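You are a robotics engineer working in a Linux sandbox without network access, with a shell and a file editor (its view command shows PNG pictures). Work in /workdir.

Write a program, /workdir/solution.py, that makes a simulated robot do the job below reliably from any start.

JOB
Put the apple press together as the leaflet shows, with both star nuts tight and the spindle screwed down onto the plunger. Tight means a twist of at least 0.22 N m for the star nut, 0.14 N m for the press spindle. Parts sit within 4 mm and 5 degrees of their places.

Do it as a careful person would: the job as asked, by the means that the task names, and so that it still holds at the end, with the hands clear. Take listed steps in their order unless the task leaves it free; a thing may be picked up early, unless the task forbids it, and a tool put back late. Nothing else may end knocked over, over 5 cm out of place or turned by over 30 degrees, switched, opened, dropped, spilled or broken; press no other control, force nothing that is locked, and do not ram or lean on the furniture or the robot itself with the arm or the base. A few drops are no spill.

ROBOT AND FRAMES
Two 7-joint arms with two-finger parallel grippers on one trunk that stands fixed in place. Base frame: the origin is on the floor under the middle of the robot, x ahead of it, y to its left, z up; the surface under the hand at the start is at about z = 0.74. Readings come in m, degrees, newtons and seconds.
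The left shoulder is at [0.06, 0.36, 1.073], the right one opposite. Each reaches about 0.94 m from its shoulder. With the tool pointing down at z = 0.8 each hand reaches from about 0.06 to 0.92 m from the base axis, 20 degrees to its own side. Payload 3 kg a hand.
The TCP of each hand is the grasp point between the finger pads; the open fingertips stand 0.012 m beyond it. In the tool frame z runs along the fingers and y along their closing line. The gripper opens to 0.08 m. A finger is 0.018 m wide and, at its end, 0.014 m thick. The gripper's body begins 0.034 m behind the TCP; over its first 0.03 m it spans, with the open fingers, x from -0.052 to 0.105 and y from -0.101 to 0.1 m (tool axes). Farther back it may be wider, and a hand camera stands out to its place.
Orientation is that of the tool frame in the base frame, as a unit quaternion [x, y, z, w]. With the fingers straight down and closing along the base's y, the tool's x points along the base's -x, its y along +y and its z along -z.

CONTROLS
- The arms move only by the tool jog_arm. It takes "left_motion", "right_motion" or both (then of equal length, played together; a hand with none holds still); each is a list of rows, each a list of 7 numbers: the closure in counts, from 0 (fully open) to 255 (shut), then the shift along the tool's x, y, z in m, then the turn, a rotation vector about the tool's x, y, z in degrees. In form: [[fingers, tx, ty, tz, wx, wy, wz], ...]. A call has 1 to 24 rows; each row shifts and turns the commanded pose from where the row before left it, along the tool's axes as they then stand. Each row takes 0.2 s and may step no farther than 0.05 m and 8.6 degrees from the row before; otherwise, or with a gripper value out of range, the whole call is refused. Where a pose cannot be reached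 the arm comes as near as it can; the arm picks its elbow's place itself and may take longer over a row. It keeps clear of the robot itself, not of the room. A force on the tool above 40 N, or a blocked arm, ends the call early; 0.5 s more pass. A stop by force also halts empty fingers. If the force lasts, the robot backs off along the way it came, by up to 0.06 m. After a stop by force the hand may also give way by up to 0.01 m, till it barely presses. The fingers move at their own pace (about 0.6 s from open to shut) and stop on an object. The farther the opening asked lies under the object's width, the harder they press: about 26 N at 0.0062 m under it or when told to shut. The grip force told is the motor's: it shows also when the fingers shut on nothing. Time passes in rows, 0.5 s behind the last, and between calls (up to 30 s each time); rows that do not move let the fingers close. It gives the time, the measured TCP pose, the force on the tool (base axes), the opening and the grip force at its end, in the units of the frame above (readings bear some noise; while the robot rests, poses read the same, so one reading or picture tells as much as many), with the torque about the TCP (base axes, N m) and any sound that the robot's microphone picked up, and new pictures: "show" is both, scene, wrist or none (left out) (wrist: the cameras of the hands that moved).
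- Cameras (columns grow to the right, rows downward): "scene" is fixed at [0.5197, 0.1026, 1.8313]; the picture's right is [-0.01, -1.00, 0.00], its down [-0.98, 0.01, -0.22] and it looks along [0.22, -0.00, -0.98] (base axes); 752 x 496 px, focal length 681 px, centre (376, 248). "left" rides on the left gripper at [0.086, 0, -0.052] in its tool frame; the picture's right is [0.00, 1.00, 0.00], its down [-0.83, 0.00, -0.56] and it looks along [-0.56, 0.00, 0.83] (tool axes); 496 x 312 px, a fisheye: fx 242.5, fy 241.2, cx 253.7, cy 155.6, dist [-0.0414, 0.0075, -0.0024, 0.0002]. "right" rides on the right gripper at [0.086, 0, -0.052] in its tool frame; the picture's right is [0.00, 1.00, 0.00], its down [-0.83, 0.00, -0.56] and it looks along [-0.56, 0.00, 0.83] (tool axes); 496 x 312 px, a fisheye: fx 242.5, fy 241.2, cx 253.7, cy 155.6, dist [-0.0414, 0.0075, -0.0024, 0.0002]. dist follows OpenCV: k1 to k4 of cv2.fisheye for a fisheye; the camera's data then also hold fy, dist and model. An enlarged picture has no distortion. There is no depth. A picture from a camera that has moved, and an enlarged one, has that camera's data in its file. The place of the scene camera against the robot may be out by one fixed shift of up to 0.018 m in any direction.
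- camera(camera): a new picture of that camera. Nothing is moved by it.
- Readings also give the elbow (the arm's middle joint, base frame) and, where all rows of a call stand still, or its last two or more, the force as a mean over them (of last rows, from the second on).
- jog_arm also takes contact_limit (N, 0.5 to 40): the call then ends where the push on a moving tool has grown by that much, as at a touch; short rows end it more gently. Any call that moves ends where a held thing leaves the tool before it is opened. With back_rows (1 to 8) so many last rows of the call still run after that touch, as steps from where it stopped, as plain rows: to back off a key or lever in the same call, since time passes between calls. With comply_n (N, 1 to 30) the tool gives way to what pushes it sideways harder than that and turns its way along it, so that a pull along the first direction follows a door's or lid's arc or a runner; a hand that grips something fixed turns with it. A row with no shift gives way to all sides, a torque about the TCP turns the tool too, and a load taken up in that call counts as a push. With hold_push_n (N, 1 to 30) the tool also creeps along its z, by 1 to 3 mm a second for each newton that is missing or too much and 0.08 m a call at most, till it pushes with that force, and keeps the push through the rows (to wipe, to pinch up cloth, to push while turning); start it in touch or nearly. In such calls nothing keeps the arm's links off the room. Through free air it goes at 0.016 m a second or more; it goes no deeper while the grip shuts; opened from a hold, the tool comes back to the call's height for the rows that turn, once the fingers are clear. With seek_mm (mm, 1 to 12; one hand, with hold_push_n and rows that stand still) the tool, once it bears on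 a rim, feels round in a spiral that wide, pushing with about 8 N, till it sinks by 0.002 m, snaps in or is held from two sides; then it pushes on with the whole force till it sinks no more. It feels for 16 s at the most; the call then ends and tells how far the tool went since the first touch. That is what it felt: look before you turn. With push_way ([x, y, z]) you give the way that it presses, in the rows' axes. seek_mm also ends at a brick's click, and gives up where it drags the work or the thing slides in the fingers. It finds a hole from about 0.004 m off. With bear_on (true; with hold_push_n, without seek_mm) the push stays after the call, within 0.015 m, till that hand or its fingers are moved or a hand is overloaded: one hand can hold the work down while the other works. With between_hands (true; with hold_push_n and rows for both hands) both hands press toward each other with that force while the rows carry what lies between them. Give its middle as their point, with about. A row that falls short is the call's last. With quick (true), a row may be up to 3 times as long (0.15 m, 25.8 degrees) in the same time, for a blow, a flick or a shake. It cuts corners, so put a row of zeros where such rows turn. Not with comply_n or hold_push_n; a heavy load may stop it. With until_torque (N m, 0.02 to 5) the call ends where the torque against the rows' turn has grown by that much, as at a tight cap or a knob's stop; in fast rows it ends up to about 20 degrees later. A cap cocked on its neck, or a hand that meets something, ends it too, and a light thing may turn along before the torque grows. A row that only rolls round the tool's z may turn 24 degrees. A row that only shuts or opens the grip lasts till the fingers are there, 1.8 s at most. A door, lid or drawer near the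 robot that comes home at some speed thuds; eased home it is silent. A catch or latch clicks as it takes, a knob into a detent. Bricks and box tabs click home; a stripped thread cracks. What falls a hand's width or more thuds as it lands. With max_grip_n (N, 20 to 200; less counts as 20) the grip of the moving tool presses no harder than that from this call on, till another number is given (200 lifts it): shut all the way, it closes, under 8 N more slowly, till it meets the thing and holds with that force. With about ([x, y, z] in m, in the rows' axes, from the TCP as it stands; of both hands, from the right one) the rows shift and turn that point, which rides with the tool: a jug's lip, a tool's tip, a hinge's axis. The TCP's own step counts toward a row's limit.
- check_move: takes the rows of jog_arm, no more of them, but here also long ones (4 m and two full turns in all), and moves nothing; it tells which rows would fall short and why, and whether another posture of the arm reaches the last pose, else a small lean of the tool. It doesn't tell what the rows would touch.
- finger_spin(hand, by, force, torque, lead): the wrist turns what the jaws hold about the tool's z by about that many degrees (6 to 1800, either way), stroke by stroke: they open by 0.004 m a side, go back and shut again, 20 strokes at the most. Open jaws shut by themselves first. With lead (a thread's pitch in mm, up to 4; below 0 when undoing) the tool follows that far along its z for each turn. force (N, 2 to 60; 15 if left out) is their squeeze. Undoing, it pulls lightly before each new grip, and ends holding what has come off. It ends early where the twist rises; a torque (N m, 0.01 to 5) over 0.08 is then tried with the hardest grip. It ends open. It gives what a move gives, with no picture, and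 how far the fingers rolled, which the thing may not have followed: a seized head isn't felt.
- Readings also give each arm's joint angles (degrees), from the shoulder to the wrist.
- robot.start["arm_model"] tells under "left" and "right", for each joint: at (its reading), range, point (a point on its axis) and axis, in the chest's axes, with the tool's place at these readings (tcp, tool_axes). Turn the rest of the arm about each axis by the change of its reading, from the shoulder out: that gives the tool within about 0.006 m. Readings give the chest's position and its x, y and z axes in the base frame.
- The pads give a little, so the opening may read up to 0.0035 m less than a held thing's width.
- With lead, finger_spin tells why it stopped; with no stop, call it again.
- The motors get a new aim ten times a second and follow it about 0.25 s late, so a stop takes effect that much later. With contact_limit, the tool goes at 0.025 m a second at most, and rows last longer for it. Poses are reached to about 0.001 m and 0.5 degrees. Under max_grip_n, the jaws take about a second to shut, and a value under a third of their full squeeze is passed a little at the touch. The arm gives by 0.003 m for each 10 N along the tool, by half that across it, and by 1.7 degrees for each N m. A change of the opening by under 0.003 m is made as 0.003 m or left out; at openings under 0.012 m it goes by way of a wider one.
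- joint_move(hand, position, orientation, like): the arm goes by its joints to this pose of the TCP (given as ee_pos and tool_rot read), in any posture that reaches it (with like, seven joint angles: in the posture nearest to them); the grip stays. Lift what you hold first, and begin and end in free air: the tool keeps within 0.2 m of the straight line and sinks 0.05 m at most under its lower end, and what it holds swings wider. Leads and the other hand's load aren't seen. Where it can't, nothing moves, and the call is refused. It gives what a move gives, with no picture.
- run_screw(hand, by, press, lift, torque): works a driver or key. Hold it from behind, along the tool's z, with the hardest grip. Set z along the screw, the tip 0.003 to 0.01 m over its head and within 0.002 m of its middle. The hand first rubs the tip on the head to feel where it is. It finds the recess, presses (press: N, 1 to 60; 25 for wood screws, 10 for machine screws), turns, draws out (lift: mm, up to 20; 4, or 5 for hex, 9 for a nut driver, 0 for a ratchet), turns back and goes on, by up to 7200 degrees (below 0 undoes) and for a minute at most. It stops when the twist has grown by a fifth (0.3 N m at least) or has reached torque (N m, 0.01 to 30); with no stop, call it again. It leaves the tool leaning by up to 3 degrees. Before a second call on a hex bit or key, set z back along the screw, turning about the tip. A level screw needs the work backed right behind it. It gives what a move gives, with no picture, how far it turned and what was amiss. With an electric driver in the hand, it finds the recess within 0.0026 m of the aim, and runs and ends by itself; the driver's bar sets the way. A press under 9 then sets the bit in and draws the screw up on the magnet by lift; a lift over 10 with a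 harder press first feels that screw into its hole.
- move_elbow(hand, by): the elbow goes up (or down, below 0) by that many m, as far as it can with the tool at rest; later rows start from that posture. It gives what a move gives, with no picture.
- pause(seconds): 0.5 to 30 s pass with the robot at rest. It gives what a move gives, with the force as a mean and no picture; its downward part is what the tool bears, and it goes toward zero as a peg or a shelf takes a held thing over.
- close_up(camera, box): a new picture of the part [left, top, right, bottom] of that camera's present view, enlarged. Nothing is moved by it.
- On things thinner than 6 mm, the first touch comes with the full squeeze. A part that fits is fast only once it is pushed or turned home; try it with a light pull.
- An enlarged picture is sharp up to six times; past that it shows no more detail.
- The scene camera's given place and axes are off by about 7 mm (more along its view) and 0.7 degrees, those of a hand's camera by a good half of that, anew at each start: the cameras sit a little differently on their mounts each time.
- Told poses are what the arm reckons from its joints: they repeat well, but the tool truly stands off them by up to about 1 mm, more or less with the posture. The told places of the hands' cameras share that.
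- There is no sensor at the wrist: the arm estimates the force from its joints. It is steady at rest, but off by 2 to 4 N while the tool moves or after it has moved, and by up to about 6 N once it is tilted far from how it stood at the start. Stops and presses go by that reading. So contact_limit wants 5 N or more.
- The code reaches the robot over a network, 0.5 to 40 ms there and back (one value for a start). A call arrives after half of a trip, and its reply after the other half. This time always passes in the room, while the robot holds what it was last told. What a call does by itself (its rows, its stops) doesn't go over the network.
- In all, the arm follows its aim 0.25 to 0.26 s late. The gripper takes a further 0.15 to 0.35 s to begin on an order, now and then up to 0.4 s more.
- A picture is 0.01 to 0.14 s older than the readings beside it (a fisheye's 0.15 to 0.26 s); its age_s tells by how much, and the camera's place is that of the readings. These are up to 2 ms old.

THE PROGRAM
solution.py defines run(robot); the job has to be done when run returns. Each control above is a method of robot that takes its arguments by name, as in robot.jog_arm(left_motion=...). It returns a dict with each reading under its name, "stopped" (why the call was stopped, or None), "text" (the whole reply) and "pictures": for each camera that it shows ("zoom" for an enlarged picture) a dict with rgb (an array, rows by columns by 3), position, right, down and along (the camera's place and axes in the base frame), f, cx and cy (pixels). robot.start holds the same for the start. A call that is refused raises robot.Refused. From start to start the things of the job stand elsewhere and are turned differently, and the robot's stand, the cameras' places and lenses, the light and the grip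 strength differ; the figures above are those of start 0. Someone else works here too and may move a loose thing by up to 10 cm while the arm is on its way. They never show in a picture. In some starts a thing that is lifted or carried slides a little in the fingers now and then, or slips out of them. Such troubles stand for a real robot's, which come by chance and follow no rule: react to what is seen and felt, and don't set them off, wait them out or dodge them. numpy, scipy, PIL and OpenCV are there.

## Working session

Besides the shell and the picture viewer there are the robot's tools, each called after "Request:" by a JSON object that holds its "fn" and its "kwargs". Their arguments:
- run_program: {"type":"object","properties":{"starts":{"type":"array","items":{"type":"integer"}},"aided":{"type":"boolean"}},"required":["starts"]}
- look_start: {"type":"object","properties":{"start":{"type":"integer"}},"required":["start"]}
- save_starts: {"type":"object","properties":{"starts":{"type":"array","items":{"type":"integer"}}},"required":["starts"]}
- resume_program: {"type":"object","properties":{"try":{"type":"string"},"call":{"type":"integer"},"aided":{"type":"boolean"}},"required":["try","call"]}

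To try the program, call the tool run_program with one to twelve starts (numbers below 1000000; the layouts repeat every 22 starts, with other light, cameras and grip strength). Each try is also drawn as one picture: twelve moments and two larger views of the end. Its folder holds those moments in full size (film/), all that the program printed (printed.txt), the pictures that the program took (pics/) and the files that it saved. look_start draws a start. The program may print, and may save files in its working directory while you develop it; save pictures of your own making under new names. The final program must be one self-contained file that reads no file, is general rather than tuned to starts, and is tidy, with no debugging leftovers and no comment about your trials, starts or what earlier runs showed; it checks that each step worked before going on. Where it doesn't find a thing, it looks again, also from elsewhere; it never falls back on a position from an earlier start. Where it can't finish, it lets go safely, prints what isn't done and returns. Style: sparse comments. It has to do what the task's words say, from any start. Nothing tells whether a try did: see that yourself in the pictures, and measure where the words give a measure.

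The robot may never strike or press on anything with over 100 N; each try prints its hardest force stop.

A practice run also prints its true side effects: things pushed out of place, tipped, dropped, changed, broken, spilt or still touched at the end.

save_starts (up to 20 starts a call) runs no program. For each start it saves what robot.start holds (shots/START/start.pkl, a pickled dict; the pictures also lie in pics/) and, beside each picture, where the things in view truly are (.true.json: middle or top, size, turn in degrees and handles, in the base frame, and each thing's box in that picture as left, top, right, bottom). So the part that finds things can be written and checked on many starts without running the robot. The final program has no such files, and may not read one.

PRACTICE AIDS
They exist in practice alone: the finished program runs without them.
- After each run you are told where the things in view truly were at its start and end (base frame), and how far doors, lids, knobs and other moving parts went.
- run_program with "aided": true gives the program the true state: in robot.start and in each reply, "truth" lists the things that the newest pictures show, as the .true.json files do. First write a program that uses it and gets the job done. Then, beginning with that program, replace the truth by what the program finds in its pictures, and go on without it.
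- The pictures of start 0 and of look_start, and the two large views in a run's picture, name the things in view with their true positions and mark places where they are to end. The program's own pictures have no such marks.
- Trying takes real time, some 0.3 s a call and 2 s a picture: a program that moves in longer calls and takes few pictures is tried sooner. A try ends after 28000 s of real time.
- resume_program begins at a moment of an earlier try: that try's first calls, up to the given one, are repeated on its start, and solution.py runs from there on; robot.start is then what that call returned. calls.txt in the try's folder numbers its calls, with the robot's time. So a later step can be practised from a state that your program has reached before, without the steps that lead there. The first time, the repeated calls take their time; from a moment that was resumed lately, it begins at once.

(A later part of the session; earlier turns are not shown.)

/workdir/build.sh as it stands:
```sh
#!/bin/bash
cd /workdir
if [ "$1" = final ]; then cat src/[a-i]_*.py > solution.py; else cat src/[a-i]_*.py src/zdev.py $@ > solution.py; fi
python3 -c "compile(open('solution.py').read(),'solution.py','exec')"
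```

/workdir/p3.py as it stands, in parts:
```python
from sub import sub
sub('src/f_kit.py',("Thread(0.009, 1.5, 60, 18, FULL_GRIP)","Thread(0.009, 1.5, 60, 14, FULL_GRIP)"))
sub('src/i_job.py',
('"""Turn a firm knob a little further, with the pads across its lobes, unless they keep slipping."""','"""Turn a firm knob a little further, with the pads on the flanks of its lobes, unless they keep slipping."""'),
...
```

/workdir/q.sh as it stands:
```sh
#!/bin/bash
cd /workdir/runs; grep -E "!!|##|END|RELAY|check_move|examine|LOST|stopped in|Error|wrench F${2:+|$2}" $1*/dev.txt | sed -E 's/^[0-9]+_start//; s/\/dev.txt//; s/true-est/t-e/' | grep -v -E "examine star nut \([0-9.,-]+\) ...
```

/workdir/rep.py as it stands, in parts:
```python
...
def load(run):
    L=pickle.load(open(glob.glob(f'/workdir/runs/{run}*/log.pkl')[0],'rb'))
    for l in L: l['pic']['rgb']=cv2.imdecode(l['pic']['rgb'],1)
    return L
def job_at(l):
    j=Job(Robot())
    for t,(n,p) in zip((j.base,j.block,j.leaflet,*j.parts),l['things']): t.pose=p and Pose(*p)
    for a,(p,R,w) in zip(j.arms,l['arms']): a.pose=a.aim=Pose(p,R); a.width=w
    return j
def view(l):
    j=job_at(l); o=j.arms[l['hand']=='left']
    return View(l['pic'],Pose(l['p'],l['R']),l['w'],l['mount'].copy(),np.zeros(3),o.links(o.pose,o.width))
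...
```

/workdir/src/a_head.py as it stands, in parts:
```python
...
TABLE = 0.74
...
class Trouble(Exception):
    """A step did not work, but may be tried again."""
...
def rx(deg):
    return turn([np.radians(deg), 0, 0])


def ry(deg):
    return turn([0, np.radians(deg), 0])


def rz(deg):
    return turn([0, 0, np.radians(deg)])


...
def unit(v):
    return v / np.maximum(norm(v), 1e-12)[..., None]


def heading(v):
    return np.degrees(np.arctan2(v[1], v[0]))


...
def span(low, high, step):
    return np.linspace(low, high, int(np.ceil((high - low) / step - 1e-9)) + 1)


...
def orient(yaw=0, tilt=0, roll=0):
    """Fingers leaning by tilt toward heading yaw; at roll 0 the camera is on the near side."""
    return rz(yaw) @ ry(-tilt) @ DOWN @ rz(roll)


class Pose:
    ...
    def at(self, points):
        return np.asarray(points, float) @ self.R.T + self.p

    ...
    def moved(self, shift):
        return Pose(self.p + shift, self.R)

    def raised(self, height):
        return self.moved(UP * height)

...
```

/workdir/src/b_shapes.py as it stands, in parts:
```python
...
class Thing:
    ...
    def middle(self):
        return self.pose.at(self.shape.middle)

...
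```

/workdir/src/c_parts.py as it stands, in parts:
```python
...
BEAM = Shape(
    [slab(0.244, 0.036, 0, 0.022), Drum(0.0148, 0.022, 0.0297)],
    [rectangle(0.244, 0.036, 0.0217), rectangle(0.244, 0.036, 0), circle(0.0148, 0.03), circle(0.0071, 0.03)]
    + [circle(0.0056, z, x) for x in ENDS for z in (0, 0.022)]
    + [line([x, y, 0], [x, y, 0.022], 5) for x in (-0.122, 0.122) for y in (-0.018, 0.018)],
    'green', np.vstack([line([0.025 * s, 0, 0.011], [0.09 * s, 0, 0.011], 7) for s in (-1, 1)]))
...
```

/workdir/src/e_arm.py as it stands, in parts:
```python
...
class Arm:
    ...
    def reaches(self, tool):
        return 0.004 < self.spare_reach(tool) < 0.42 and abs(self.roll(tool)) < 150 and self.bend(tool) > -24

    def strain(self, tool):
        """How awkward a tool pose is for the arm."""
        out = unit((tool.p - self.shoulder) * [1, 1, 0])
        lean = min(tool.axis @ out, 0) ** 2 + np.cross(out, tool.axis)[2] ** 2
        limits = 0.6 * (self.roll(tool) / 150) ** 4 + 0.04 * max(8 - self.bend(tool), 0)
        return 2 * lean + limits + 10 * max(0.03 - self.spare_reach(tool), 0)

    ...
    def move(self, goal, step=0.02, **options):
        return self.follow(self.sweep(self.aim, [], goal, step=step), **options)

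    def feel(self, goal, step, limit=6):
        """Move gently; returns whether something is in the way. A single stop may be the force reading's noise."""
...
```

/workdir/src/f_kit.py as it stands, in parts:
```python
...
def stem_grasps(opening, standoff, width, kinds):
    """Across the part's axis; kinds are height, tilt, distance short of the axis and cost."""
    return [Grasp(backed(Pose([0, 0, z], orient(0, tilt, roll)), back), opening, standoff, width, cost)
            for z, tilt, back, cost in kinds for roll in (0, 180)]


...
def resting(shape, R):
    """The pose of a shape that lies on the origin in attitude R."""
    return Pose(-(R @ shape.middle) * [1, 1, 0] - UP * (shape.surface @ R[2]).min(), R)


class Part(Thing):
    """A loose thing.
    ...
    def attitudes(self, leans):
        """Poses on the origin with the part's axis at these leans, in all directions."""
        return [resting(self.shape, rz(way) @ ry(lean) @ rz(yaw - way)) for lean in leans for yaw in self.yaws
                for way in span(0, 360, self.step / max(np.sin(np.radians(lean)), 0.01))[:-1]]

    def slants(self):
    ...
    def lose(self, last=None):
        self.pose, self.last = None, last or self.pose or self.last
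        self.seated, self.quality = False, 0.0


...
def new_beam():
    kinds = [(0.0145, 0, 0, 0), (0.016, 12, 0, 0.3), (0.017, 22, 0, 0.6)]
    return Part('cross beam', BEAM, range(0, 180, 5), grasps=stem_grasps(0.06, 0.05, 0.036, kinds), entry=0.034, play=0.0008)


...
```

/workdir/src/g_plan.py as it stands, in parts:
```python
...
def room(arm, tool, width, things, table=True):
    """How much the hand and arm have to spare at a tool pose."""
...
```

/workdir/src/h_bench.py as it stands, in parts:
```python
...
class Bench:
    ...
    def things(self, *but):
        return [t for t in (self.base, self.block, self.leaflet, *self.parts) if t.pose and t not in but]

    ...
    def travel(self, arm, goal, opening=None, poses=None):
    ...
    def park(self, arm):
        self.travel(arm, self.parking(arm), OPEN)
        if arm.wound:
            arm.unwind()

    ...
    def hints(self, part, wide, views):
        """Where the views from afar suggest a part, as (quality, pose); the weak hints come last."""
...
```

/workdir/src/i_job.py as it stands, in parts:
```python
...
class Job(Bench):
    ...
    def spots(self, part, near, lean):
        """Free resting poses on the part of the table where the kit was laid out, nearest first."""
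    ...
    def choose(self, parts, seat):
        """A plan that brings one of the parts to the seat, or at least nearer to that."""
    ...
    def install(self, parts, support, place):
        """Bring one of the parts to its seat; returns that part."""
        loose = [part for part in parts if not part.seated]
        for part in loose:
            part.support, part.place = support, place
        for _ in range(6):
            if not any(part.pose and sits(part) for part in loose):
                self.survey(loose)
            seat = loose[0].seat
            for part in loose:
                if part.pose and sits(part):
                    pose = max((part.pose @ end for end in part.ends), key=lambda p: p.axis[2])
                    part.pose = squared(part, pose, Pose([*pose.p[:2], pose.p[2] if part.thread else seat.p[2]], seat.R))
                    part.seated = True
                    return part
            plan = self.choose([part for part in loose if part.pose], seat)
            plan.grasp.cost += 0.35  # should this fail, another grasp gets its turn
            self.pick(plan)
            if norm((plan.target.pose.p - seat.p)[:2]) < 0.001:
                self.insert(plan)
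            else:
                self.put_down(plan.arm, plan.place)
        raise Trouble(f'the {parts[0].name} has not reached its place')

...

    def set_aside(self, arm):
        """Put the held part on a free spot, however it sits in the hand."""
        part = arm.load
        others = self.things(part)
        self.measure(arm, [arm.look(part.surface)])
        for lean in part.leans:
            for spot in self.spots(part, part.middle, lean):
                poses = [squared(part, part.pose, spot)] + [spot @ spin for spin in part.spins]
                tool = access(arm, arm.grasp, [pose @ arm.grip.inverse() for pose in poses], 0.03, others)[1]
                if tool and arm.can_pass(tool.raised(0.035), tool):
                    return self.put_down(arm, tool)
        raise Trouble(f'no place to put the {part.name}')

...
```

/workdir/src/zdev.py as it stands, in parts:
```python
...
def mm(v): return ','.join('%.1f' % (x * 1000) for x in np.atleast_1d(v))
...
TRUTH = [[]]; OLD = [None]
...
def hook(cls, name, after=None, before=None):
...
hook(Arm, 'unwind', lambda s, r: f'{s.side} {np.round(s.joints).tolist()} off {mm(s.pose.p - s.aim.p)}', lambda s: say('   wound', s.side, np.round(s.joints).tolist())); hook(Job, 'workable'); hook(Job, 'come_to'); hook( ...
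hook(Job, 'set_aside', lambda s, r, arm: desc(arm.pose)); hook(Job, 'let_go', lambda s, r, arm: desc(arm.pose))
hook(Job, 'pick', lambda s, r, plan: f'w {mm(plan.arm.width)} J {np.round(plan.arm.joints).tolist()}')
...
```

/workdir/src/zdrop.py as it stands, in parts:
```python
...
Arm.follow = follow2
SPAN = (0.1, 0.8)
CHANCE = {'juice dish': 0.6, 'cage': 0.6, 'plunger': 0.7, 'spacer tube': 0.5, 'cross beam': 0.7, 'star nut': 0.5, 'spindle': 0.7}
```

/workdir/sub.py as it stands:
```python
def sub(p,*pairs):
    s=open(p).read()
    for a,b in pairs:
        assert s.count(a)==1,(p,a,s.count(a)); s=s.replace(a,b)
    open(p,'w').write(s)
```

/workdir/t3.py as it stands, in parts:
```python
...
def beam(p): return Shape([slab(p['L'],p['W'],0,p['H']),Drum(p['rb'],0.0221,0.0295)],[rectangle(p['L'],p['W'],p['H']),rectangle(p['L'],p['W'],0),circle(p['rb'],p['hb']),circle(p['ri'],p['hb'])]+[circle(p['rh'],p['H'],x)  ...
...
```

```bash
cd /workdir && cat > p4.py <<'EOF'
from sub import sub
sub('src/f_kit.py',
('''        return [resting(self.shape, rz(way) @ ry(lean) @ rz(yaw - way)) for lean in leans for yaw in self.yaws
                for way in span(0, 360, self.step / max(np.sin(np.radians(lean)), 0.01))[:-1]]
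''','''        turns = []
        for lean in leans:
            if self.shape is BEAM and lean > 60:
                turns += [rz(yaw) @ rx(lean) for yaw in range(0, 360, 5)]
            else:
                ways = span(0, 360, self.step / max(np.sin(np.radians(lean)), 0.01))[:-1]
                turns += [rz(way) @ ry(lean) @ rz(yaw - way) for yaw in self.yaws for way in ways]
        return [resting(self.shape, R) for R in turns]
'''),
("    return Part('cross beam', BEAM, range(0, 180, 5), grasps=stem_grasps(0.06, 0.05, 0.036, kinds), entry=0.034, play=0.0008)",
 "    return Part('cross beam', BEAM, range(0, 180, 5), [90], stem_grasps(0.06, 0.05, 0.036, kinds), entry=0.034, play=0.0008)"))
sub('src/i_job.py',
('''            plan = self.choose([part for part in loose if part.pose], seat)
''','''            if self.beam in loose and self.beam.pose.lean > 60:
                self.topple(self.beam)
                continue
            plan = self.choose([part for part in loose if part.pose], seat)
'''),
('''    def set_aside(self, arm):''','''    def topple(self, beam):
        """Push a beam that lies on its side over onto its foot, with a finger on either side of its boss."""
        way, opening, options = -unit(beam.pose.axis * [1, 1, 0]), 0.05, []
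        start = np.r_[beam.middle[:2], TABLE + 0.039] - 0.026 * way
        for arm, tilt, roll in itertools.product(self.arms, (0, 20, -20), (0, 180)):
            tool = Pose(start, orient(heading(way), tilt, roll))
            stops = [tool.raised(0.06), tool, tool.moved(0.042 * way)]
            if all(arm.reaches(stop) and room(arm, stop, opening, self.things(beam)) > 0 for stop in stops):
                options.append((arm.strain(tool) + abs(tilt) / 50, arm, stops))
        if not options:
            beam.lose()
            raise Trouble('the cross beam cannot be righted where it lies')
        _, arm, (above, behind, beyond) = min(options, key=first)
        self.park(arm.other)
        self.travel(arm, above, opening)
        beam.lose()
        if not arm.feel(behind, 0.005):
            arm.feel(beyond, 0.004, 10)
        arm.move(arm.aim.raised(0.06), 0.01)

    def set_aside(self, arm):'''),
('''        for lean in part.leans:
            for spot in self.spots(part, part.middle, lean):''','''        for lean in part.leans[:1 if part is self.beam else None]:
            for spot in self.spots(part, part.middle, lean):'''))
sub('src/zdev.py',("hook(Job, 'set_aside',","hook(Job, 'topple', lambda s, r, b: '## toppled ' + str([(mm(t['centre']), t['tilt']) for t in TRUTH[0] if t['name'] == 'cross beam'])); hook(Job, 'set_aside',"))
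sub('src/zdrop.py',("SPAN = (0.1, 0.8)","SPAN = (0.05, 0.65)"),
("CHANCE = {'juice dish': 0.6, 'cage': 0.6, 'plunger': 0.7, 'spacer tube': 0.5, 'cross beam': 0.7, 'star nut': 0.5, 'spindle': 0.7}",
"CHANCE = {'juice dish': 0, 'cage': 0.2, 'plunger': 0.6, 'spacer tube': 0.45, 'cross beam': 0.9, 'star nut': 0.6, 'spindle': 0.9}"))
EOF
python3 p4.py && ./build.sh src/zdrop.py && cat > t32.py <<'EOF'
from rep import *
L=load('039_start19'); j=job_at(L[91]); j.beam.pose=None; j.beam.last=Pose([0.7155,0.0313,0.9358])
for p in (j.dish,j.cage,j.plunger,*j.tubes): p.seated=True
vs=[view(l) for l in L[91:95]]; print([l['tag'] for l in L[91:95]])
t=time.time()
for q,p in j.hints(j.beam,vs[:2],vs):
    print(q,mm(p.at(BEAM.middle)),p.lean,time.time()-t); break
EOF
OMP_NUM_THREADS=1 python3 t32.py
```

```text
['survey', 'survey', 'survey', 'survey']
0.5639262601970654 646.2,5.7,759.3 91.44286323803672 5.1895506381988525
```

Request:
{"fn": "run_program", "kwargs": {"starts": [62,63,64,65,66,67,68,69], "aided": true}}

```text
start 62: the program ran to its end; ended at 510 s after 365 calls; force stops 0; side effects: none; picture: runs/046_start62/film.png
truly, at the start (base frame, m): juice dish middle [0.652, 0.347, 0.755], turned -88.0 degrees; slatted cage middle [0.816, 0.514, 0.782], turned -97.0 degrees; press plunger middle [0.82, 0.346, 0.798], turned -98.0 degrees; spacer tube middle [0.81, -0.118, 0.851], turned -94.0 degrees; spacer tube middle [0.805, -0.183, 0.851], turned -94.0 degrees; cross beam middle [0.603, -0.087, 0.755], turned -74.0 degrees; star nut middle [0.693, -0.155, 0.751], turned -78.0 degrees; star nut middle [0.707, -0.259, 0.751], turned -91.0 degrees; press spindle middle [0.799, -0.268, 0.792], turned -94.0 degrees; peg block middle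 [0.804, -0.193, 0.78], turned -94.0 degrees
truly, at the end (base frame, m): juice dish middle [0.771, 0.109, 0.772], turned -146.0 degrees; slatted cage middle [0.77, 0.109, 0.803], turned -27.0 degrees; press plunger middle [0.853, 0.253, 0.778], turned -36.0 degrees; spacer tube middle [0.81, -0.118, 0.851], turned -94.0 degrees; spacer tube middle [0.805, -0.183, 0.851], turned -94.0 degrees; cross beam middle [0.603, -0.087, 0.755], turned -74.0 degrees; star nut middle [0.693, -0.155, 0.751], turned -78.0 degrees; star nut middle [0.707, -0.259, 0.751], turned -91.0 degrees; press spindle middle [0.799, -0.268, 0.792], turned -94.0 degrees
trouble: the cage is not where it was
trouble: the plunger slipped out of the left hand
trouble: no way to bring the plunger to its place
trouble: no way to bring the plunger to its place
trouble: no way to bring the plunger to its place
trouble: no way to bring the plunger to its place
trouble: no way to bring the plunger to its place
trouble: no way to bring the plunger to its place
trouble: no way to bring the plunger to its place
stopped, as too many attempts failed; not done: plunger in the cage, spacer tube on its rod, spacer tube on its rod, cross beam on the tubes, star nut tight, star nut tight, spindle screwed down

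start 63: the program ran to its end; ended at 1738 s after 961 calls; force stops 0; side effects: none; picture: runs/046_start63/film.png
truly, at the start (base frame, m): juice dish middle [0.625, 0.365, 0.755], turned -94.0 degrees; slatted cage middle [0.827, 0.472, 0.782], turned -90.0 degrees; press plunger middle [0.838, 0.34, 0.798], turned -92.0 degrees; spacer tube middle [0.896, -0.148, 0.851], turned -125.0 degrees; spacer tube middle [0.858, -0.201, 0.851], turned -125.0 degrees; cross beam middle [0.622, -0.165, 0.755], turned -91.0 degrees; star nut middle [0.711, -0.145, 0.751], turned -69.0 degrees; star nut middle [0.697, -0.228, 0.751], turned -92.0 degrees; press spindle middle [0.809, -0.271, 0.792], turned -125.0 degrees; peg block middle [0.853, -0.21, 0.78], turned -125.0 degrees
truly, at the end (base frame, m): juice dish middle [0.771, 0.11, 0.772], turned -152.0 degrees; slatted cage middle [0.77, 0.109, 0.803], turned -24.0 degrees; press plunger middle [0.769, 0.11, 0.824], turned -126.0 degrees; spacer tube middle [0.769, 0.006, 0.823], turned -105.0 degrees; spacer tube middle [0.77, 0.212, 0.823], turned -73.0 degrees; cross beam middle [0.77, 0.11, 0.905], turned -90.0 degrees; star nut middle [0.77, 0.213, 0.923], turned -78.0 degrees; star nut middle [0.769, 0.007, 0.923], turned -110.0 degrees; press spindle middle [0.77, 0.11, 0.93], turned -2.0 degrees
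trouble: the juice dish is not where it was
trouble: the cage slipped out of the left hand
trouble: the plunger slipped out of the left hand
trouble: the cross beam slipped out of the left hand
trouble: the star nut slipped out of the right hand
trouble: the spindle slipped out of the right hand

start 64: the program ran to its end; ended at 1717 s after 1010 calls; force stops 0; side effects: none; picture: runs/046_start64/film.png
truly, at the start (base frame, m): juice dish middle [0.688, 0.34, 0.755], turned -86.0 degrees; slatted cage middle [0.716, 0.503, 0.782], turned -85.0 degrees; press plunger middle [0.842, 0.346, 0.798], turned -96.0 degrees; spacer tube middle [0.816, -0.113, 0.851], turned -77.0 degrees; spacer tube middle [0.831, -0.177, 0.851], turned -77.0 degrees; cross beam middle [0.617, -0.187, 0.755], turned -111.0 degrees; star nut middle [0.728, -0.112, 0.751], turned -83.0 degrees; star nut middle [0.735, -0.195, 0.751], turned -79.0 degrees; press spindle middle [0.85, -0.259, 0.792], turned -77.0 degrees; peg block middle [0.833, -0.186, 0.78], turned -77.0 degrees
truly, at the end (base frame, m): juice dish middle [0.771, 0.109, 0.772], turned -129.0 degrees; slatted cage middle [0.77, 0.109, 0.803], turned -118.0 degrees; press plunger middle [0.771, 0.11, 0.824], turned -52.0 degrees; spacer tube middle [0.769, 0.213, 0.823], turned -31.0 degrees; spacer tube middle [0.769, 0.007, 0.823], turned -76.0 degrees; cross beam middle [0.769, 0.109, 0.905], turned -90.0 degrees; star nut middle [0.77, 0.213, 0.923], turned 130.0 degrees; star nut middle [0.77, 0.007, 0.923], turned -76.0 degrees; press spindle middle [0.993, -0.046, 0.788], turned 2.0 degrees
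trouble: the plunger slipped out of the left hand
trouble: the spacer tube slipped out of the right hand
trouble: the cross beam slipped out of the left hand
trouble: the star nut slipped out of the left hand
trouble: the spindle slipped out of the right hand
trouble: no way to bring the spindle to its place
trouble: no way to bring the spindle to its place
trouble: no way to bring the spindle to its place
trouble: no way to bring the spindle to its place
trouble: no way to bring the spindle to its place
trouble: no way to bring the spindle to its place
trouble: no way to bring the spindle to its place
stopped, as too many attempts failed; not done: spindle screwed down

start 65: the program ran to its end; ended at 1117 s after 673 calls; force stops 0; side effects: none; picture: runs/046_start65/film.png
truly, at the start (base frame, m): juice dish middle [0.66, 0.342, 0.755], turned -93.0 degrees; slatted cage middle [0.66, 0.516, 0.782], turned -57.0 degrees; press plunger middle [0.829, 0.311, 0.798], turned -105.0 degrees; spacer tube middle [0.79, -0.095, 0.851], turned -75.0 degrees; spacer tube middle [0.807, -0.158, 0.851], turned -75.0 degrees; cross beam middle [0.621, -0.175, 0.755], turned -98.0 degrees; star nut middle [0.702, -0.106, 0.751], turned -114.0 degrees; star nut middle [0.702, -0.174, 0.751], turned -74.0 degrees; press spindle middle [0.829, -0.24, 0.792], turned -75.0 degrees; peg block middle [0.809, -0.168, 0.78], turned -75.0 degrees; apple press base middle [0.77, 0.11, 0.832], turned -90.0 degrees
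truly, at the end (base frame, m): juice dish middle [0.771, 0.11, 0.772], turned -150.0 degrees; slatted cage middle [0.77, 0.11, 0.803], turned -89.0 degrees; press plunger middle [0.77, 0.109, 0.824], turned 79.0 degrees; spacer tube middle [0.771, 0.213, 0.823], turned 6.0 degrees; spacer tube middle [0.994, -0.067, 0.75], turned -174.0 degrees; cross beam middle [0.621, -0.175, 0.755], turned -98.0 degrees; star nut middle [0.702, -0.106, 0.751], turned -114.0 degrees; star nut middle [0.702, -0.174, 0.751], turned -74.0 degrees; press spindle middle [0.829, -0.24, 0.792], turned -75.0 degrees
trouble: the plunger slipped out of the left hand
trouble: the spacer tube slipped out of the left hand
trouble: the spacer tube slipped out of the right hand
trouble: no place to see the spacer tube from
trouble: no way to bring the spacer tube to its place
trouble: no way to bring the spacer tube to its place
trouble: no way to bring the spacer tube to its place
trouble: no way to bring the spacer tube to its place
trouble: no way to bring the spacer tube to its place
trouble: no way to bring the spacer tube to its place
trouble: no way to bring the spacer tube to its place
trouble: no way to bring the spacer tube to its place
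stopped, as too many attempts failed; not done: spacer tube on its rod, cross beam on the tubes, star nut tight, star nut tight, spindle screwed down

start 66: the program ran to its end; ended at 1576 s after 824 calls; force stops 0; side effects: none; picture: runs/046_start66/film.png
truly, at the start (base frame, m): juice dish middle [0.668, 0.342, 0.755], turned -94.0 degrees; slatted cage middle [0.823, 0.479, 0.782], turned -90.0 degrees; press plunger middle [0.824, 0.348, 0.798], turned -106.0 degrees; spacer tube middle [0.9, -0.151, 0.851], turned -114.0 degrees; spacer tube middle [0.873, -0.21, 0.851], turned -114.0 degrees; cross beam middle [0.616, -0.179, 0.755], turned -102.0 degrees; star nut middle [0.737, -0.125, 0.751], turned -65.0 degrees; star nut middle [0.706, -0.224, 0.751], turned -56.0 degrees; press spindle middle [0.839, -0.287, 0.792], turned -114.0 degrees; apple press base middle [0.77, 0.11, 0.832], turned -90.0 degrees; peg block middle [0.869, -0.219, 0.78], turned -114.0 degrees
truly, at the end (base frame, m): juice dish middle [0.77, 0.11, 0.772], turned -153.0 degrees; slatted cage middle [0.769, 0.111, 0.803], turned -106.0 degrees; press plunger middle [0.77, 0.11, 0.824], turned -91.0 degrees; spacer tube middle [0.769, 0.007, 0.823], turned -105.0 degrees; spacer tube middle [0.77, 0.214, 0.823], turned -90.0 degrees; cross beam middle [0.769, 0.109, 0.905], turned -90.0 degrees; star nut middle [0.77, 0.213, 0.923], turned -48.0 degrees; star nut middle [0.769, 0.007, 0.923], turned -48.0 degrees; press spindle middle [0.769, 0.109, 0.93], turned 120.0 degrees
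trouble: the cross beam slipped out of the left hand
trouble: the star nut slipped out of the right hand
trouble: the star nut is not where it was
trouble: the spindle slipped out of the right hand

start 67: the program ran to its end; ended at 884 s after 527 calls; force stops 0; side effects: none; picture: runs/046_start67/film.png
truly, at the start (base frame, m): juice dish middle [0.618, 0.375, 0.755], turned -88.0 degrees; slatted cage middle [0.732, 0.541, 0.782], turned -98.0 degrees; press plunger middle [0.806, 0.402, 0.798], turned -84.0 degrees; spacer tube middle [0.881, -0.116, 0.851], turned -104.0 degrees; spacer tube middle [0.865, -0.179, 0.851], turned -104.0 degrees; cross beam middle [0.609, -0.123, 0.755], turned -113.0 degrees; star nut middle [0.712, -0.129, 0.751], turned -100.0 degrees; star nut middle [0.745, -0.236, 0.751], turned -57.0 degrees; press spindle middle [0.844, -0.262, 0.792], turned -104.0 degrees; apple press base middle [0.77, 0.11, 0.832], turned -90.0 degrees; peg block middle [0.862, -0.189, 0.78], turned -104.0 degrees
truly, at the end (base frame, m): juice dish middle [0.771, 0.11, 0.772], turned -146.0 degrees; slatted cage middle [0.77, 0.109, 0.803], turned -125.0 degrees; press plunger middle [0.771, 0.109, 0.824], turned -55.0 degrees; spacer tube middle [0.77, 0.212, 0.823], turned -106.0 degrees; spacer tube middle [0.77, -0.11, 0.75], turned 179.0 degrees; cross beam middle [0.609, -0.123, 0.755], turned -113.0 degrees; star nut middle [0.712, -0.129, 0.751], turned -100.0 degrees; star nut middle [0.745, -0.236, 0.751], turned -57.0 degrees; press spindle middle [0.844, -0.262, 0.792], turned -104.0 degrees
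trouble: the plunger slipped out of the left hand
trouble: the spacer tube slipped out of the right hand
trouble: no way to bring the spacer tube to its place
trouble: no way to bring the spacer tube to its place
trouble: no way to bring the spacer tube to its place
trouble: no way to bring the spacer tube to its place
trouble: no way to bring the spacer tube to its place
trouble: no way to bring the spacer tube to its place
trouble: no way to bring the spacer tube to its place
trouble: no way to bring the spacer tube to its place
stopped, as too many attempts failed; not done: spacer tube on its rod, cross beam on the tubes, star nut tight, star nut tight, spindle screwed down

start 68: the program ran to its end; ended at 1036 s after 623 calls; force stops 0; side effects: none; picture: runs/046_start68/film.png
truly, at the start (base frame, m): juice dish middle [0.678, 0.337, 0.755], turned -89.0 degrees; slatted cage middle [0.779, 0.521, 0.782], turned -69.0 degrees; press plunger middle [0.841, 0.362, 0.798], turned -70.0 degrees; spacer tube middle [0.91, -0.096, 0.851], turned -111.0 degrees; spacer tube middle [0.887, -0.156, 0.851], turned -111.0 degrees; cross beam middle [0.62, -0.11, 0.755], turned -91.0 degrees; star nut middle [0.775, -0.155, 0.751], turned -91.0 degrees; star nut middle [0.689, -0.144, 0.751], turned -56.0 degrees; press spindle middle [0.856, -0.236, 0.792], turned -111.0 degrees; apple press base middle [0.77, 0.11, 0.832], turned -90.0 degrees
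truly, at the end (base frame, m): juice dish middle [0.769, 0.11, 0.772], turned -135.0 degrees; slatted cage middle [0.768, 0.11, 0.803], turned -94.0 degrees; press plunger middle [0.77, 0.11, 0.824], turned -128.0 degrees; spacer tube middle [0.939, 0.022, 0.751], turned 161.0 degrees; spacer tube middle [0.77, 0.213, 0.823], turned -22.0 degrees; cross beam middle [0.62, -0.11, 0.755], turned -91.0 degrees; star nut middle [0.775, -0.155, 0.751], turned -91.0 degrees; star nut middle [0.689, -0.144, 0.751], turned -56.0 degrees; press spindle middle [0.856, -0.236, 0.792], turned -111.0 degrees
trouble: the plunger slipped out of the left hand
trouble: the spacer tube slipped out of the right hand
trouble: the spacer tube slipped out of the right hand
trouble: no way to bring the spacer tube to its place
trouble: no way to bring the spacer tube to its place
trouble: no way to bring the spacer tube to its place
trouble: no way to bring the spacer tube to its place
trouble: no way to bring the spacer tube to its place
trouble: no way to bring the spacer tube to its place
trouble: no way to bring the spacer tube to its place
trouble: no way to bring the spacer tube to its place
stopped, as too many attempts failed; not done: spacer tube on its rod, cross beam on the tubes, star nut tight, star nut tight, spindle screwed down

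start 69: the program ran to its end; ended at 2196 s after 1176 calls; force stops 0; side effects: none; picture: runs/046_start69/film.png
truly, at the start (base frame, m): juice dish middle [0.623, 0.341, 0.755], turned -94.0 degrees; slatted cage middle [0.839, 0.506, 0.782], turned -88.0 degrees; press plunger middle [0.787, 0.341, 0.798], turned -105.0 degrees; spacer tube middle [0.813, -0.123, 0.851], turned -94.0 degrees; spacer tube middle [0.809, -0.188, 0.851], turned -94.0 degrees; cross beam middle [0.627, -0.103, 0.755], turned -91.0 degrees; star nut middle [0.709, -0.089, 0.751], turned -75.0 degrees; star nut middle [0.695, -0.175, 0.751], turned -93.0 degrees; press spindle middle [0.804, -0.273, 0.792], turned -94.0 degrees; peg block middle [0.808, -0.198, 0.78], turned -94.0 degrees; apple press base middle [0.77, 0.11, 0.832], turned -90.0 degrees
truly, at the end (base frame, m): juice dish middle [0.77, 0.11, 0.772], turned -140.0 degrees; slatted cage middle [0.77, 0.11, 0.803], turned -111.0 degrees; press plunger middle [0.77, 0.11, 0.824], turned -105.0 degrees; spacer tube middle [0.769, 0.213, 0.823], turned -54.0 degrees; spacer tube middle [0.769, 0.007, 0.823], turned -107.0 degrees; cross beam middle [0.77, 0.109, 0.905], turned -90.0 degrees; star nut middle [0.769, 0.007, 0.923], turned -48.0 degrees; star nut middle [0.77, 0.213, 0.923], turned -75.0 degrees; press spindle middle [0.77, 0.109, 0.93], turned 149.0 degrees
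trouble: the plunger slipped out of the left hand
trouble: the spacer tube slipped out of the left hand
trouble: the spacer tube slipped out of the right hand
trouble: the cross beam slipped out of the left hand
trouble: the cross beam is not where it was
trouble: the star nut slipped out of the left hand
trouble: the star nut slipped out of the left hand
trouble: the spindle slipped out of the right hand
trouble: the spindle was not found
```

```bash
cd /workdir && ./q.sh 046 | grep -v -E "slipped out|END|stopped in row" | awk '!(/no way/ && seen[$1]++)' | sed -E "s/ q[0-9., ]+//; s/\[[0-9]+s c/[c/; s/camdir/c/g; s/lean/l/g" | cut -c1-175
```

```text
62: 162 !! spot_check: the cage is not where it was[0.29] call 144 view 31
62: 175 examine cage (746.5,517.6,740.0) l0.0 | t-e -1.5,-0.6,-0.0 tilt 0  [c165 v37]
62: 218 ## DROP plunger at 11/23 from 796.1,197.5,964.5 w 0.0 -> [('853.0,253.0,778.0', 114)]
62: 238 examine plunger (809.4,226.6,804.0) l115.5 | t-e -1.2,2.0,-1.7 tilt 114  [c257 v57]
62: 244 !! choose: no way to bring the plunger to its place[] call 257 view 57
62: 254 examine plunger (809.5,226.3,804.0) l115.4 | t-e -1.3,2.3,-1.7 tilt 114  [c273 v63]
62: 277 examine plunger (808.8,227.2,803.6) l115.5 | t-e -0.6,1.4,-1.3 tilt 114  [c291 v69]
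62: 298 examine plunger (809.7,225.9,804.0) l115.5 | t-e -1.5,2.7,-1.7 tilt 114  [c309 v75]
62: 323 examine plunger (808.8,227.2,803.5) l115.4 | t-e -0.6,1.4,-1.2 tilt 114  [c327 v81]
62: 345 examine plunger (809.1,226.6,803.9) l115.4 | t-e -1.0,2.0,-1.7 tilt 114  [c343 v87]
62: 375 examine plunger (809.6,226.3,803.5) l115.5 | t-e -1.4,2.5,-1.1 tilt 114  [c359 v93]
63: 126 !! spot_check: the juice dish is not where it was[0.09] call 92 view 20
63: 139 examine juice dish (683.2,392.4,740.3) l0.3 | t-e -0.2,1.5,-0.3 tilt 0  [c117 v26]
63: 186 ## DROP cage at 12/41 from 644.4,423.8,828.7 w 0.0 -> [('611.0,464.0,782.0', 0)]
63: 200 examine cage (611.9,462.5,740.1) l0.1 | t-e -1.0,1.5,-0.1 tilt 0  [c224 v47]
63: 247 ## DROP plunger at 2/25 from 805.2,337.1,877.6 w 0.0 -> [('757.0,446.0,770.0', 105)]
63: 262 examine plunger (785.9,396.7,785.8) l104.5 | t-e -1.8,1.8,-1.6 tilt 105  [c315 v67]
63: 265 choose plunger left grasp9 cost 3.89 pick(745.0,468.1,764.5) l29@-60 c120 place(625.6,332.8,825.0) l75@75 c75 RELAY l0  [c318 v67]
63: 436 ## DROP cross beam at 1/21 from 622.0,-167.5,827.0 w 0.0 -> [('622.0,-164.0,755.0', 0)]
63: 457 examine cross beam (622.8,-165.4,740.5) l0.4 | t-e -0.7,1.3,-0.3 tilt 0  [c582 v123]
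63: 658 ## DROP star nut at 4/17 from 725.6,-137.7,853.3 w 0.0 -> [('770.0,213.0,923.0', 0), ('715.0,-176.0,751.0', 0)]
63: 675 examine star nut (714.2,-176.4,740.0) l0.1 | t-e 0.7,0.4,0.2 tilt 0  [c763 v165]
63: 833 ## DROP spindle at 4/24 from 810.1,-211.2,972.9 w 0.0 -> [('747.0,-208.0,758.0', 74)]
63: 850 examine spindle (783.9,-237.1,744.8) l74.2 | t-e -0.4,1.4,0.3 tilt 74  [c886 v192]
64: 200 ## DROP plunger at 1/25 from 815.6,345.2,856.5 w 0.0 -> [('687.0,353.0,770.0', 105)]
64: 212 examine plunger (743.3,349.6,785.8) l104.7 | t-e -1.8,0.9,-1.5 tilt 105  [c237 v50]
64: 215 choose plunger left grasp11 cost 4.04 pick(666.1,353.2,765.5) l15@-3 c177 place(631.1,320.6,820.0) l90@-120 c-57 RELAY l0  [c240 v50]
64: 334 ## DROP spacer tube at 1/14 from 829.7,-114.8,865.2 w 0.0 -> [('769.0,213.0,823.0', 0), ('831.0,-133.0,851.0', 0)]
64: 361 examine spacer tube None  [c435 v90]
64: 381 examine spacer tube (830.6,-132.9,785.3) l0.1 | t-e 0.4,-0.2,-0.8 tilt 0  [c445 v92]
64: 444 ## DROP cross beam at 6/21 from 660.5,-50.4,868.8 w 0.0 -> [('646.0,-68.0,755.0', 0)]
64: 469 examine cross beam (645.6,-67.7,740.3) l0.5 | t-e 0.6,-0.3,-0.2 tilt 0  [c544 v114]
64: 537 ## DROP star nut at 3/24 from 676.9,-114.1,893.6 w 0.0 -> [('691.0,-113.0,751.0', 0), ('735.0,-195.0,751.0', 0)]
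64: 553 examine star nut (689.4,-111.9,740.0) l0.2 | t-e 1.7,-1.0,0.2 tilt 0  [c647 v138]
64: 869 ## DROP spindle at 10/26 from 852.1,-116.0,935.7 w 0.0 -> [('993.0,-46.0,788.0', 180)]
64: 883 examine spindle (990.1,-46.2,836.1) l178.1 | t-e 1.6,-0.7,-0.5 tilt 180  [c874 v185]
64: 895 !! choose: no way to bring the spindle to its place[] call 874 view 185
64: 910 examine spindle (990.5,-46.2,836.1) l178.2 | t-e 1.3,-0.7,-0.4 tilt 180  [c897 v191]
64: 934 examine spindle (990.0,-45.9,836.1) l178.1 | t-e 1.7,-1.0,-0.5 tilt 180  [c917 v197]
64: 960 examine spindle (990.1,-46.3,836.1) l178.1 | t-e 1.7,-0.6,-0.5 tilt 180  [c938 v203]
64: 983 examine spindle (990.6,-46.0,836.0) l178.4 | t-e 1.4,-0.8,-0.3 tilt 180  [c958 v209]
64:1008 examine spindle (990.6,-46.2,836.0) l178.4 | t-e 1.4,-0.6,-0.4 tilt 180  [c981 v215]
64:1019 !! choose: no way to bring the spindle to its place[] call 981 view 215
64:1033 examine spindle (990.4,-46.3,836.1) l178.1 | t-e 1.4,-0.6,-0.5 tilt 180  [c1001 v221]
64:1043 !! choose: no way to bring the spindle to its place[] call 1001 view 221
65: 206 ## DROP plunger at 6/22 from 828.8,250.0,964.5 w 0.0 -> [('818.0,399.0,770.0', 105)]
65: 220 examine plunger (821.5,344.8,786.0) l105.7 | t-e -0.5,-0.1,-0.8 tilt 105  [c237 v50]
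65: 223 choose plunger left grasp11 cost 4.18 pick(817.3,421.7,764.4) l22@-42 c93 place(690.3,334.2,820.0) l90@-105 c-42 RELAY l0  [c240 v50]
65: 300 ## DROP spacer tube at 1/23 from 739.0,-94.5,904.6 w 0.0 -> [('764.0,-95.0,852.0', 0), ('807.0,-158.0,851.0', 0)]
65: 311    check_move: watch right hand would fall short: row 1, 2, 3, 4, 5, 6, 7, 8, 9 (row 1: the arm would meet the other arm; short by 0.02 m and 5.0 degrees; another post
65: 318 examine spacer tube None  [c371 v77]
65: 332 examine spacer tube (764.4,-94.9,784.4) l0.2 | t-e -0.2,-0.2,0.1 tilt 0  [c381 v79]
65: 356 ## DROP spacer tube at 9/23 from 822.0,17.4,904.4 w 0.0 -> [('764.0,-95.0,851.0', 0), ('994.0,-67.0,750.0', 90)]
65: 389 examine spacer tube None  [c428 v88]
65: 415 examine spacer tube None  [c438 v90]
65: 431 !! watch: no place to see the spacer tube from[] call 438 view 90
65: 431 examine spacer tube None  [c438 v90]
65: 442 examine spacer tube None  [c451 v92]
65: 489 examine spacer tube None  [c471 v98]
65: 539 examine spacer tube (1000.3,514.2,750.2) l84.9 | t-e 1.7,-647.0,-6.1 tilt 90  [c479 v100]
65: 605 !! choose: no way to bring the spacer tube to its place[] call 537 view 113
65: 621 examine spacer tube None  [c553 v119]
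65: 652 examine spacer tube (989.2,-0.5,749.9) l87.5 | t-e 1.0,-0.1,-2.8 tilt 90  [c561 v121]
65: 712 examine spacer tube (997.1,-133.0,755.7) l92.4 | t-e 0.8,-0.3,-3.0 tilt 90  [c584 v127]
65: 758 examine spacer tube (998.1,-132.9,754.2) l91.8 | t-e 0.4,-0.5,-2.1 tilt 90  [c602 v133]
65: 799 examine spacer tube (989.1,-0.4,749.9) l87.6 | t-e 1.0,-0.3,-2.7 tilt 90  [c618 v139]
65: 849 examine spacer tube (989.4,-0.6,749.9) l87.4 | t-e 1.0,-0.1,-2.9 tilt 90  [c636 v145]
65: 893 examine spacer tube (989.1,-0.4,749.9) l87.5 | t-e 1.2,-0.2,-2.9 tilt 90  [c652 v151]
65: 931 examine spacer tube (989.4,-0.4,749.9) l87.4 | t-e 1.0,-0.2,-3.0 tilt 90  [c668 v157]
66: 313 ## DROP cross beam at 9/21 from 677.5,12.7,905.5 w 0.0 -> [('637.0,-6.0,755.0', 0)]
66: 338 examine cross beam (636.4,-5.7,740.5) l0.4 | t-e 0.7,-0.2,-0.3 tilt 0  [c406 v87]
66: 544 ## DROP star nut at 5/17 from 732.1,-127.6,868.9 w 0.0 -> [('770.0,213.0,923.0', 0), ('722.0,-167.0,751.0', 0)]
66: 560 examine star nut (721.8,-167.3,740.0) l0.2 | t-e 0.2,0.4,0.2 tilt 0  [c587 v129]
66: 566 !! spot_check: the star nut is not where it was[0.03] call 598 view 130
66: 582 examine star nut (783.8,-181.3,740.0) l0.2 | t-e 1.2,-0.7,0.2 tilt 0  [c619 v136]
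66: 738 ## DROP spindle at 5/25 from 839.0,-226.6,972.9 w 0.0 -> [('790.0,-201.0,758.0', 74)]
66: 755 examine spindle (818.2,-238.0,744.6) l74.1 | t-e -0.6,0.3,0.3 tilt 74  [c743 v163]
67: 200 ## DROP plunger at 9/34 from 680.7,224.4,798.5 w 0.0 -> [('701.0,271.0,807.0', 16)]
67: 215 examine plunger (704.8,254.2,752.0) l15.9 | t-e -1.6,1.5,0.7 tilt 16  [c233 v50]
67: 269 ## DROP spacer tube at 11/24 from 812.6,9.0,959.9 w 0.0 -> [('881.0,-116.0,851.0', 0), ('770.0,-110.0,750.0', 90)]
67: 285 examine spacer tube (769.2,-178.8,750.7) l90.3 | t-e -1.0,2.3,-0.3 tilt 90  [c326 v70]
67: 377 !! choose: no way to bring the spacer tube to its place[] call 381 view 83
67: 392 examine spacer tube (769.4,-178.5,750.7) l90.2 | t-e -1.1,2.0,-0.5 tilt 90  [c395 v89]
67: 444 examine spacer tube (769.9,-177.3,749.9) l89.9 | t-e -1.5,0.9,-0.0 tilt 90  [c419 v95]
67: 496 examine spacer tube (769.3,-178.3,750.5) l90.1 | t-e -1.0,1.8,-0.3 tilt 90  [c439 v101]
67: 550 examine spacer tube (773.3,-44.3,750.3) l90.1 | t-e -1.8,0.8,-0.1 tilt 90  [c461 v107]
67: 595 examine spacer tube (773.0,-44.2,750.2) l90.1 | t-e -1.4,0.7,-0.1 tilt 90  [c479 v113]
67: 657 examine spacer tube (772.8,-44.9,750.3) l89.8 | t-e -0.8,1.3,-0.6 tilt 90  [c499 v119]
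67: 713 examine spacer tube (773.2,-44.5,751.8) l90.9 | t-e -2.5,1.0,-0.8 tilt 90  [c521 v125]
68: 207 ## DROP plunger at 5/27 from 788.6,359.4,942.4 w 0.0 -> [('611.0,266.0,770.0', 105)]
68: 238 examine plunger (609.7,322.7,785.5) l104.8 | t-e -0.1,-2.1,-1.2 tilt 105  [c246 v50]
68: 241 choose plunger left grasp9 cost 4.46 pick(608.8,240.5,763.9) l30@89 c-91 place(677.0,379.9,825.0) l75@75 c75 RELAY l0  [c249 v50]
68: 321 ## DROP spacer tube at 9/22 from 821.0,48.1,912.4 w 0.0 -> [('910.0,-96.0,851.0', 0), ('770.0,22.0,792.0', 98)]
68: 348 examine spacer tube None  [c379 v77]
68: 383 examine spacer tube (835.6,27.0,800.9) l98.1 | t-e 0.0,0.4,0.5 tilt 98  [c389 v79]
68: 400 ## DROP spacer tube at 1/20 from 910.6,-35.8,848.8 w 0.0 -> [('939.0,22.0,751.0', 89), ('770.0,22.0,792.0', 98)]
68: 417 examine spacer tube (963.3,84.3,752.2) l90.9 | t-e 0.7,-0.7,-0.2 tilt 89  [c433 v89]
68: 496 !! choose: no way to bring the spacer tube to its place[] call 493 view 102
68: 512 examine spacer tube (962.4,84.2,752.1) l90.8 | t-e 1.6,-0.6,-0.1 tilt 89  [c507 v108]
68: 560 examine spacer tube (913.1,-39.0,749.7) l89.1 | t-e 0.9,-0.6,0.3 tilt 89  [c525 v114]
68: 611 examine spacer tube (963.1,84.2,752.1) l90.8 | t-e 0.9,-0.6,-0.1 tilt 89  [c543 v120]
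68: 672 examine spacer tube (963.2,84.0,752.0) l90.8 | t-e 0.8,-0.4,-0.1 tilt 89  [c561 v126]
68: 721 examine spacer tube (962.5,84.1,752.2) l90.9 | t-e 1.5,-0.5,-0.2 tilt 89  [c581 v132]
68: 771 examine spacer tube (962.7,84.0,752.1) l90.8 | t-e 1.4,-0.4,-0.1 tilt 89  [c599 v138]
68: 818 examine spacer tube (963.3,84.0,751.9) l90.8 | t-e 0.8,-0.4,-0.0 tilt 89  [c617 v144]
69: 198 ## DROP plunger at 1/23 from 789.4,312.6,857.1 w 0.0 -> [('801.0,314.0,798.0', 0)]
69: 212 examine plunger (803.2,314.8,740.3) l0.4 | t-e -1.8,-1.0,1.2 tilt 0  [c229 v50]
69: 268 ## DROP spacer tube at 1/21 from 812.3,-74.8,904.5 w 0.0 -> [('812.0,-104.0,851.0', 0), ('809.0,-188.0,851.0', 0)]
69: 293 examine spacer tube (813.1,-103.3,784.3) l0.1 | t-e -1.0,-0.8,0.2 tilt 0  [c326 v70]
69: 359 ## DROP spacer tube at 4/14 from 794.9,-76.4,899.7 w 0.0 -> [('769.0,213.0,823.0', 0), ('800.0,-98.0,851.0', 0)]
69: 395 examine spacer tube (799.4,-98.3,783.9) l0.3 | t-e 0.7,0.0,0.6 tilt 0  [c426 v92]
69: 463 ## DROP cross beam at 3/19 from 629.3,-53.9,892.9 w 0.0 -> [('667.0,-61.0,755.0', 0)]
69: 470 refresh star nut LOST[c535 v115]
69: 487 examine cross beam (667.4,-60.7,740.4) l0.4 | t-e -0.3,-0.3,-0.3 tilt 0  [c545 v117]
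69: 498 examine star nut (709.8,-176.5,740.0) l0.1 | t-e 0.2,0.5,0.2 tilt 0  [c557 v119]
69: 502 !! spot_check: the cross beam is not where it was[0.17] call 564 view 120
69: 528 examine cross beam (621.8,-83.4,740.3) l0.8 | t-e -0.6,0.4,-0.1 tilt 0  [c585 v126]
69: 594 ## DROP star nut at 6/22 from 709.4,2.7,890.6 w 0.0 -> [('709.0,-109.0,751.0', 180), ('710.0,-176.0,751.0', 0)]
69: 613 examine star nut (707.9,-109.7,761.9) l178.9 | t-e 1.0,0.6,-0.1 tilt 180  [c702 v154]
69: 650 examine star nut (673.0,-176.0,740.0) l0.1 | t-e 0.0,-0.0,0.2 tilt 0  [c743 v163]
69: 809 choose star nut left grasp20 cost 2.21 pick(705.9,-109.8,757.0) l44@4 c3 place(617.1,-33.8,762.4) l30@0 c180 RELAY l107  [c827 v181]
69: 846 examine star nut (603.4,-35.1,756.2) l89.7 | t-e -0.2,0.9,1.7 tilt 90  [c874 v190]
69:1008 ## DROP spindle at 6/24 from 802.4,-188.3,973.2 w 0.0 -> [('685.0,-94.0,788.0', 180)]
69:1021 examine spindle (684.1,-93.8,835.7) l179.2 | t-e 0.3,0.0,-0.1 tilt 180  [c1003 v217]
69:1032 choose spindle left grasp15 cost 2.68 pick(684.3,-93.9,817.8) l36@-7 c173 place(608.0,-18.8,785.9) l38@60 c60 RELAY l107  [c1006 v217]
69:1068 examine spindle None  [c1051 v226]
69:1191 !! survey: the spindle was not found[0.24, 0.57, 0.53, 0.27, 0.22, 0.2] call 1081 view 238
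69:1218 examine spindle (591.2,-46.7,744.8) l74.6 | t-e 0.2,1.7,0.5 tilt 74  [c1101 v244]
```

```bash
cd /workdir && cat > src/ztube.py <<'EOF'
SPAN = (0.2, 0.5)
CHANCE = {'spacer tube': 1}
_J = Job.__init__
def _jinit(self, robot):
    _J(self, robot); self.undone = self.undone[3:5]
Job.__init__ = _jinit
ATTEMPTS = 4
EOF
./build.sh src/zdrop.py src/ztube.py && echo built
```

```text
built
```

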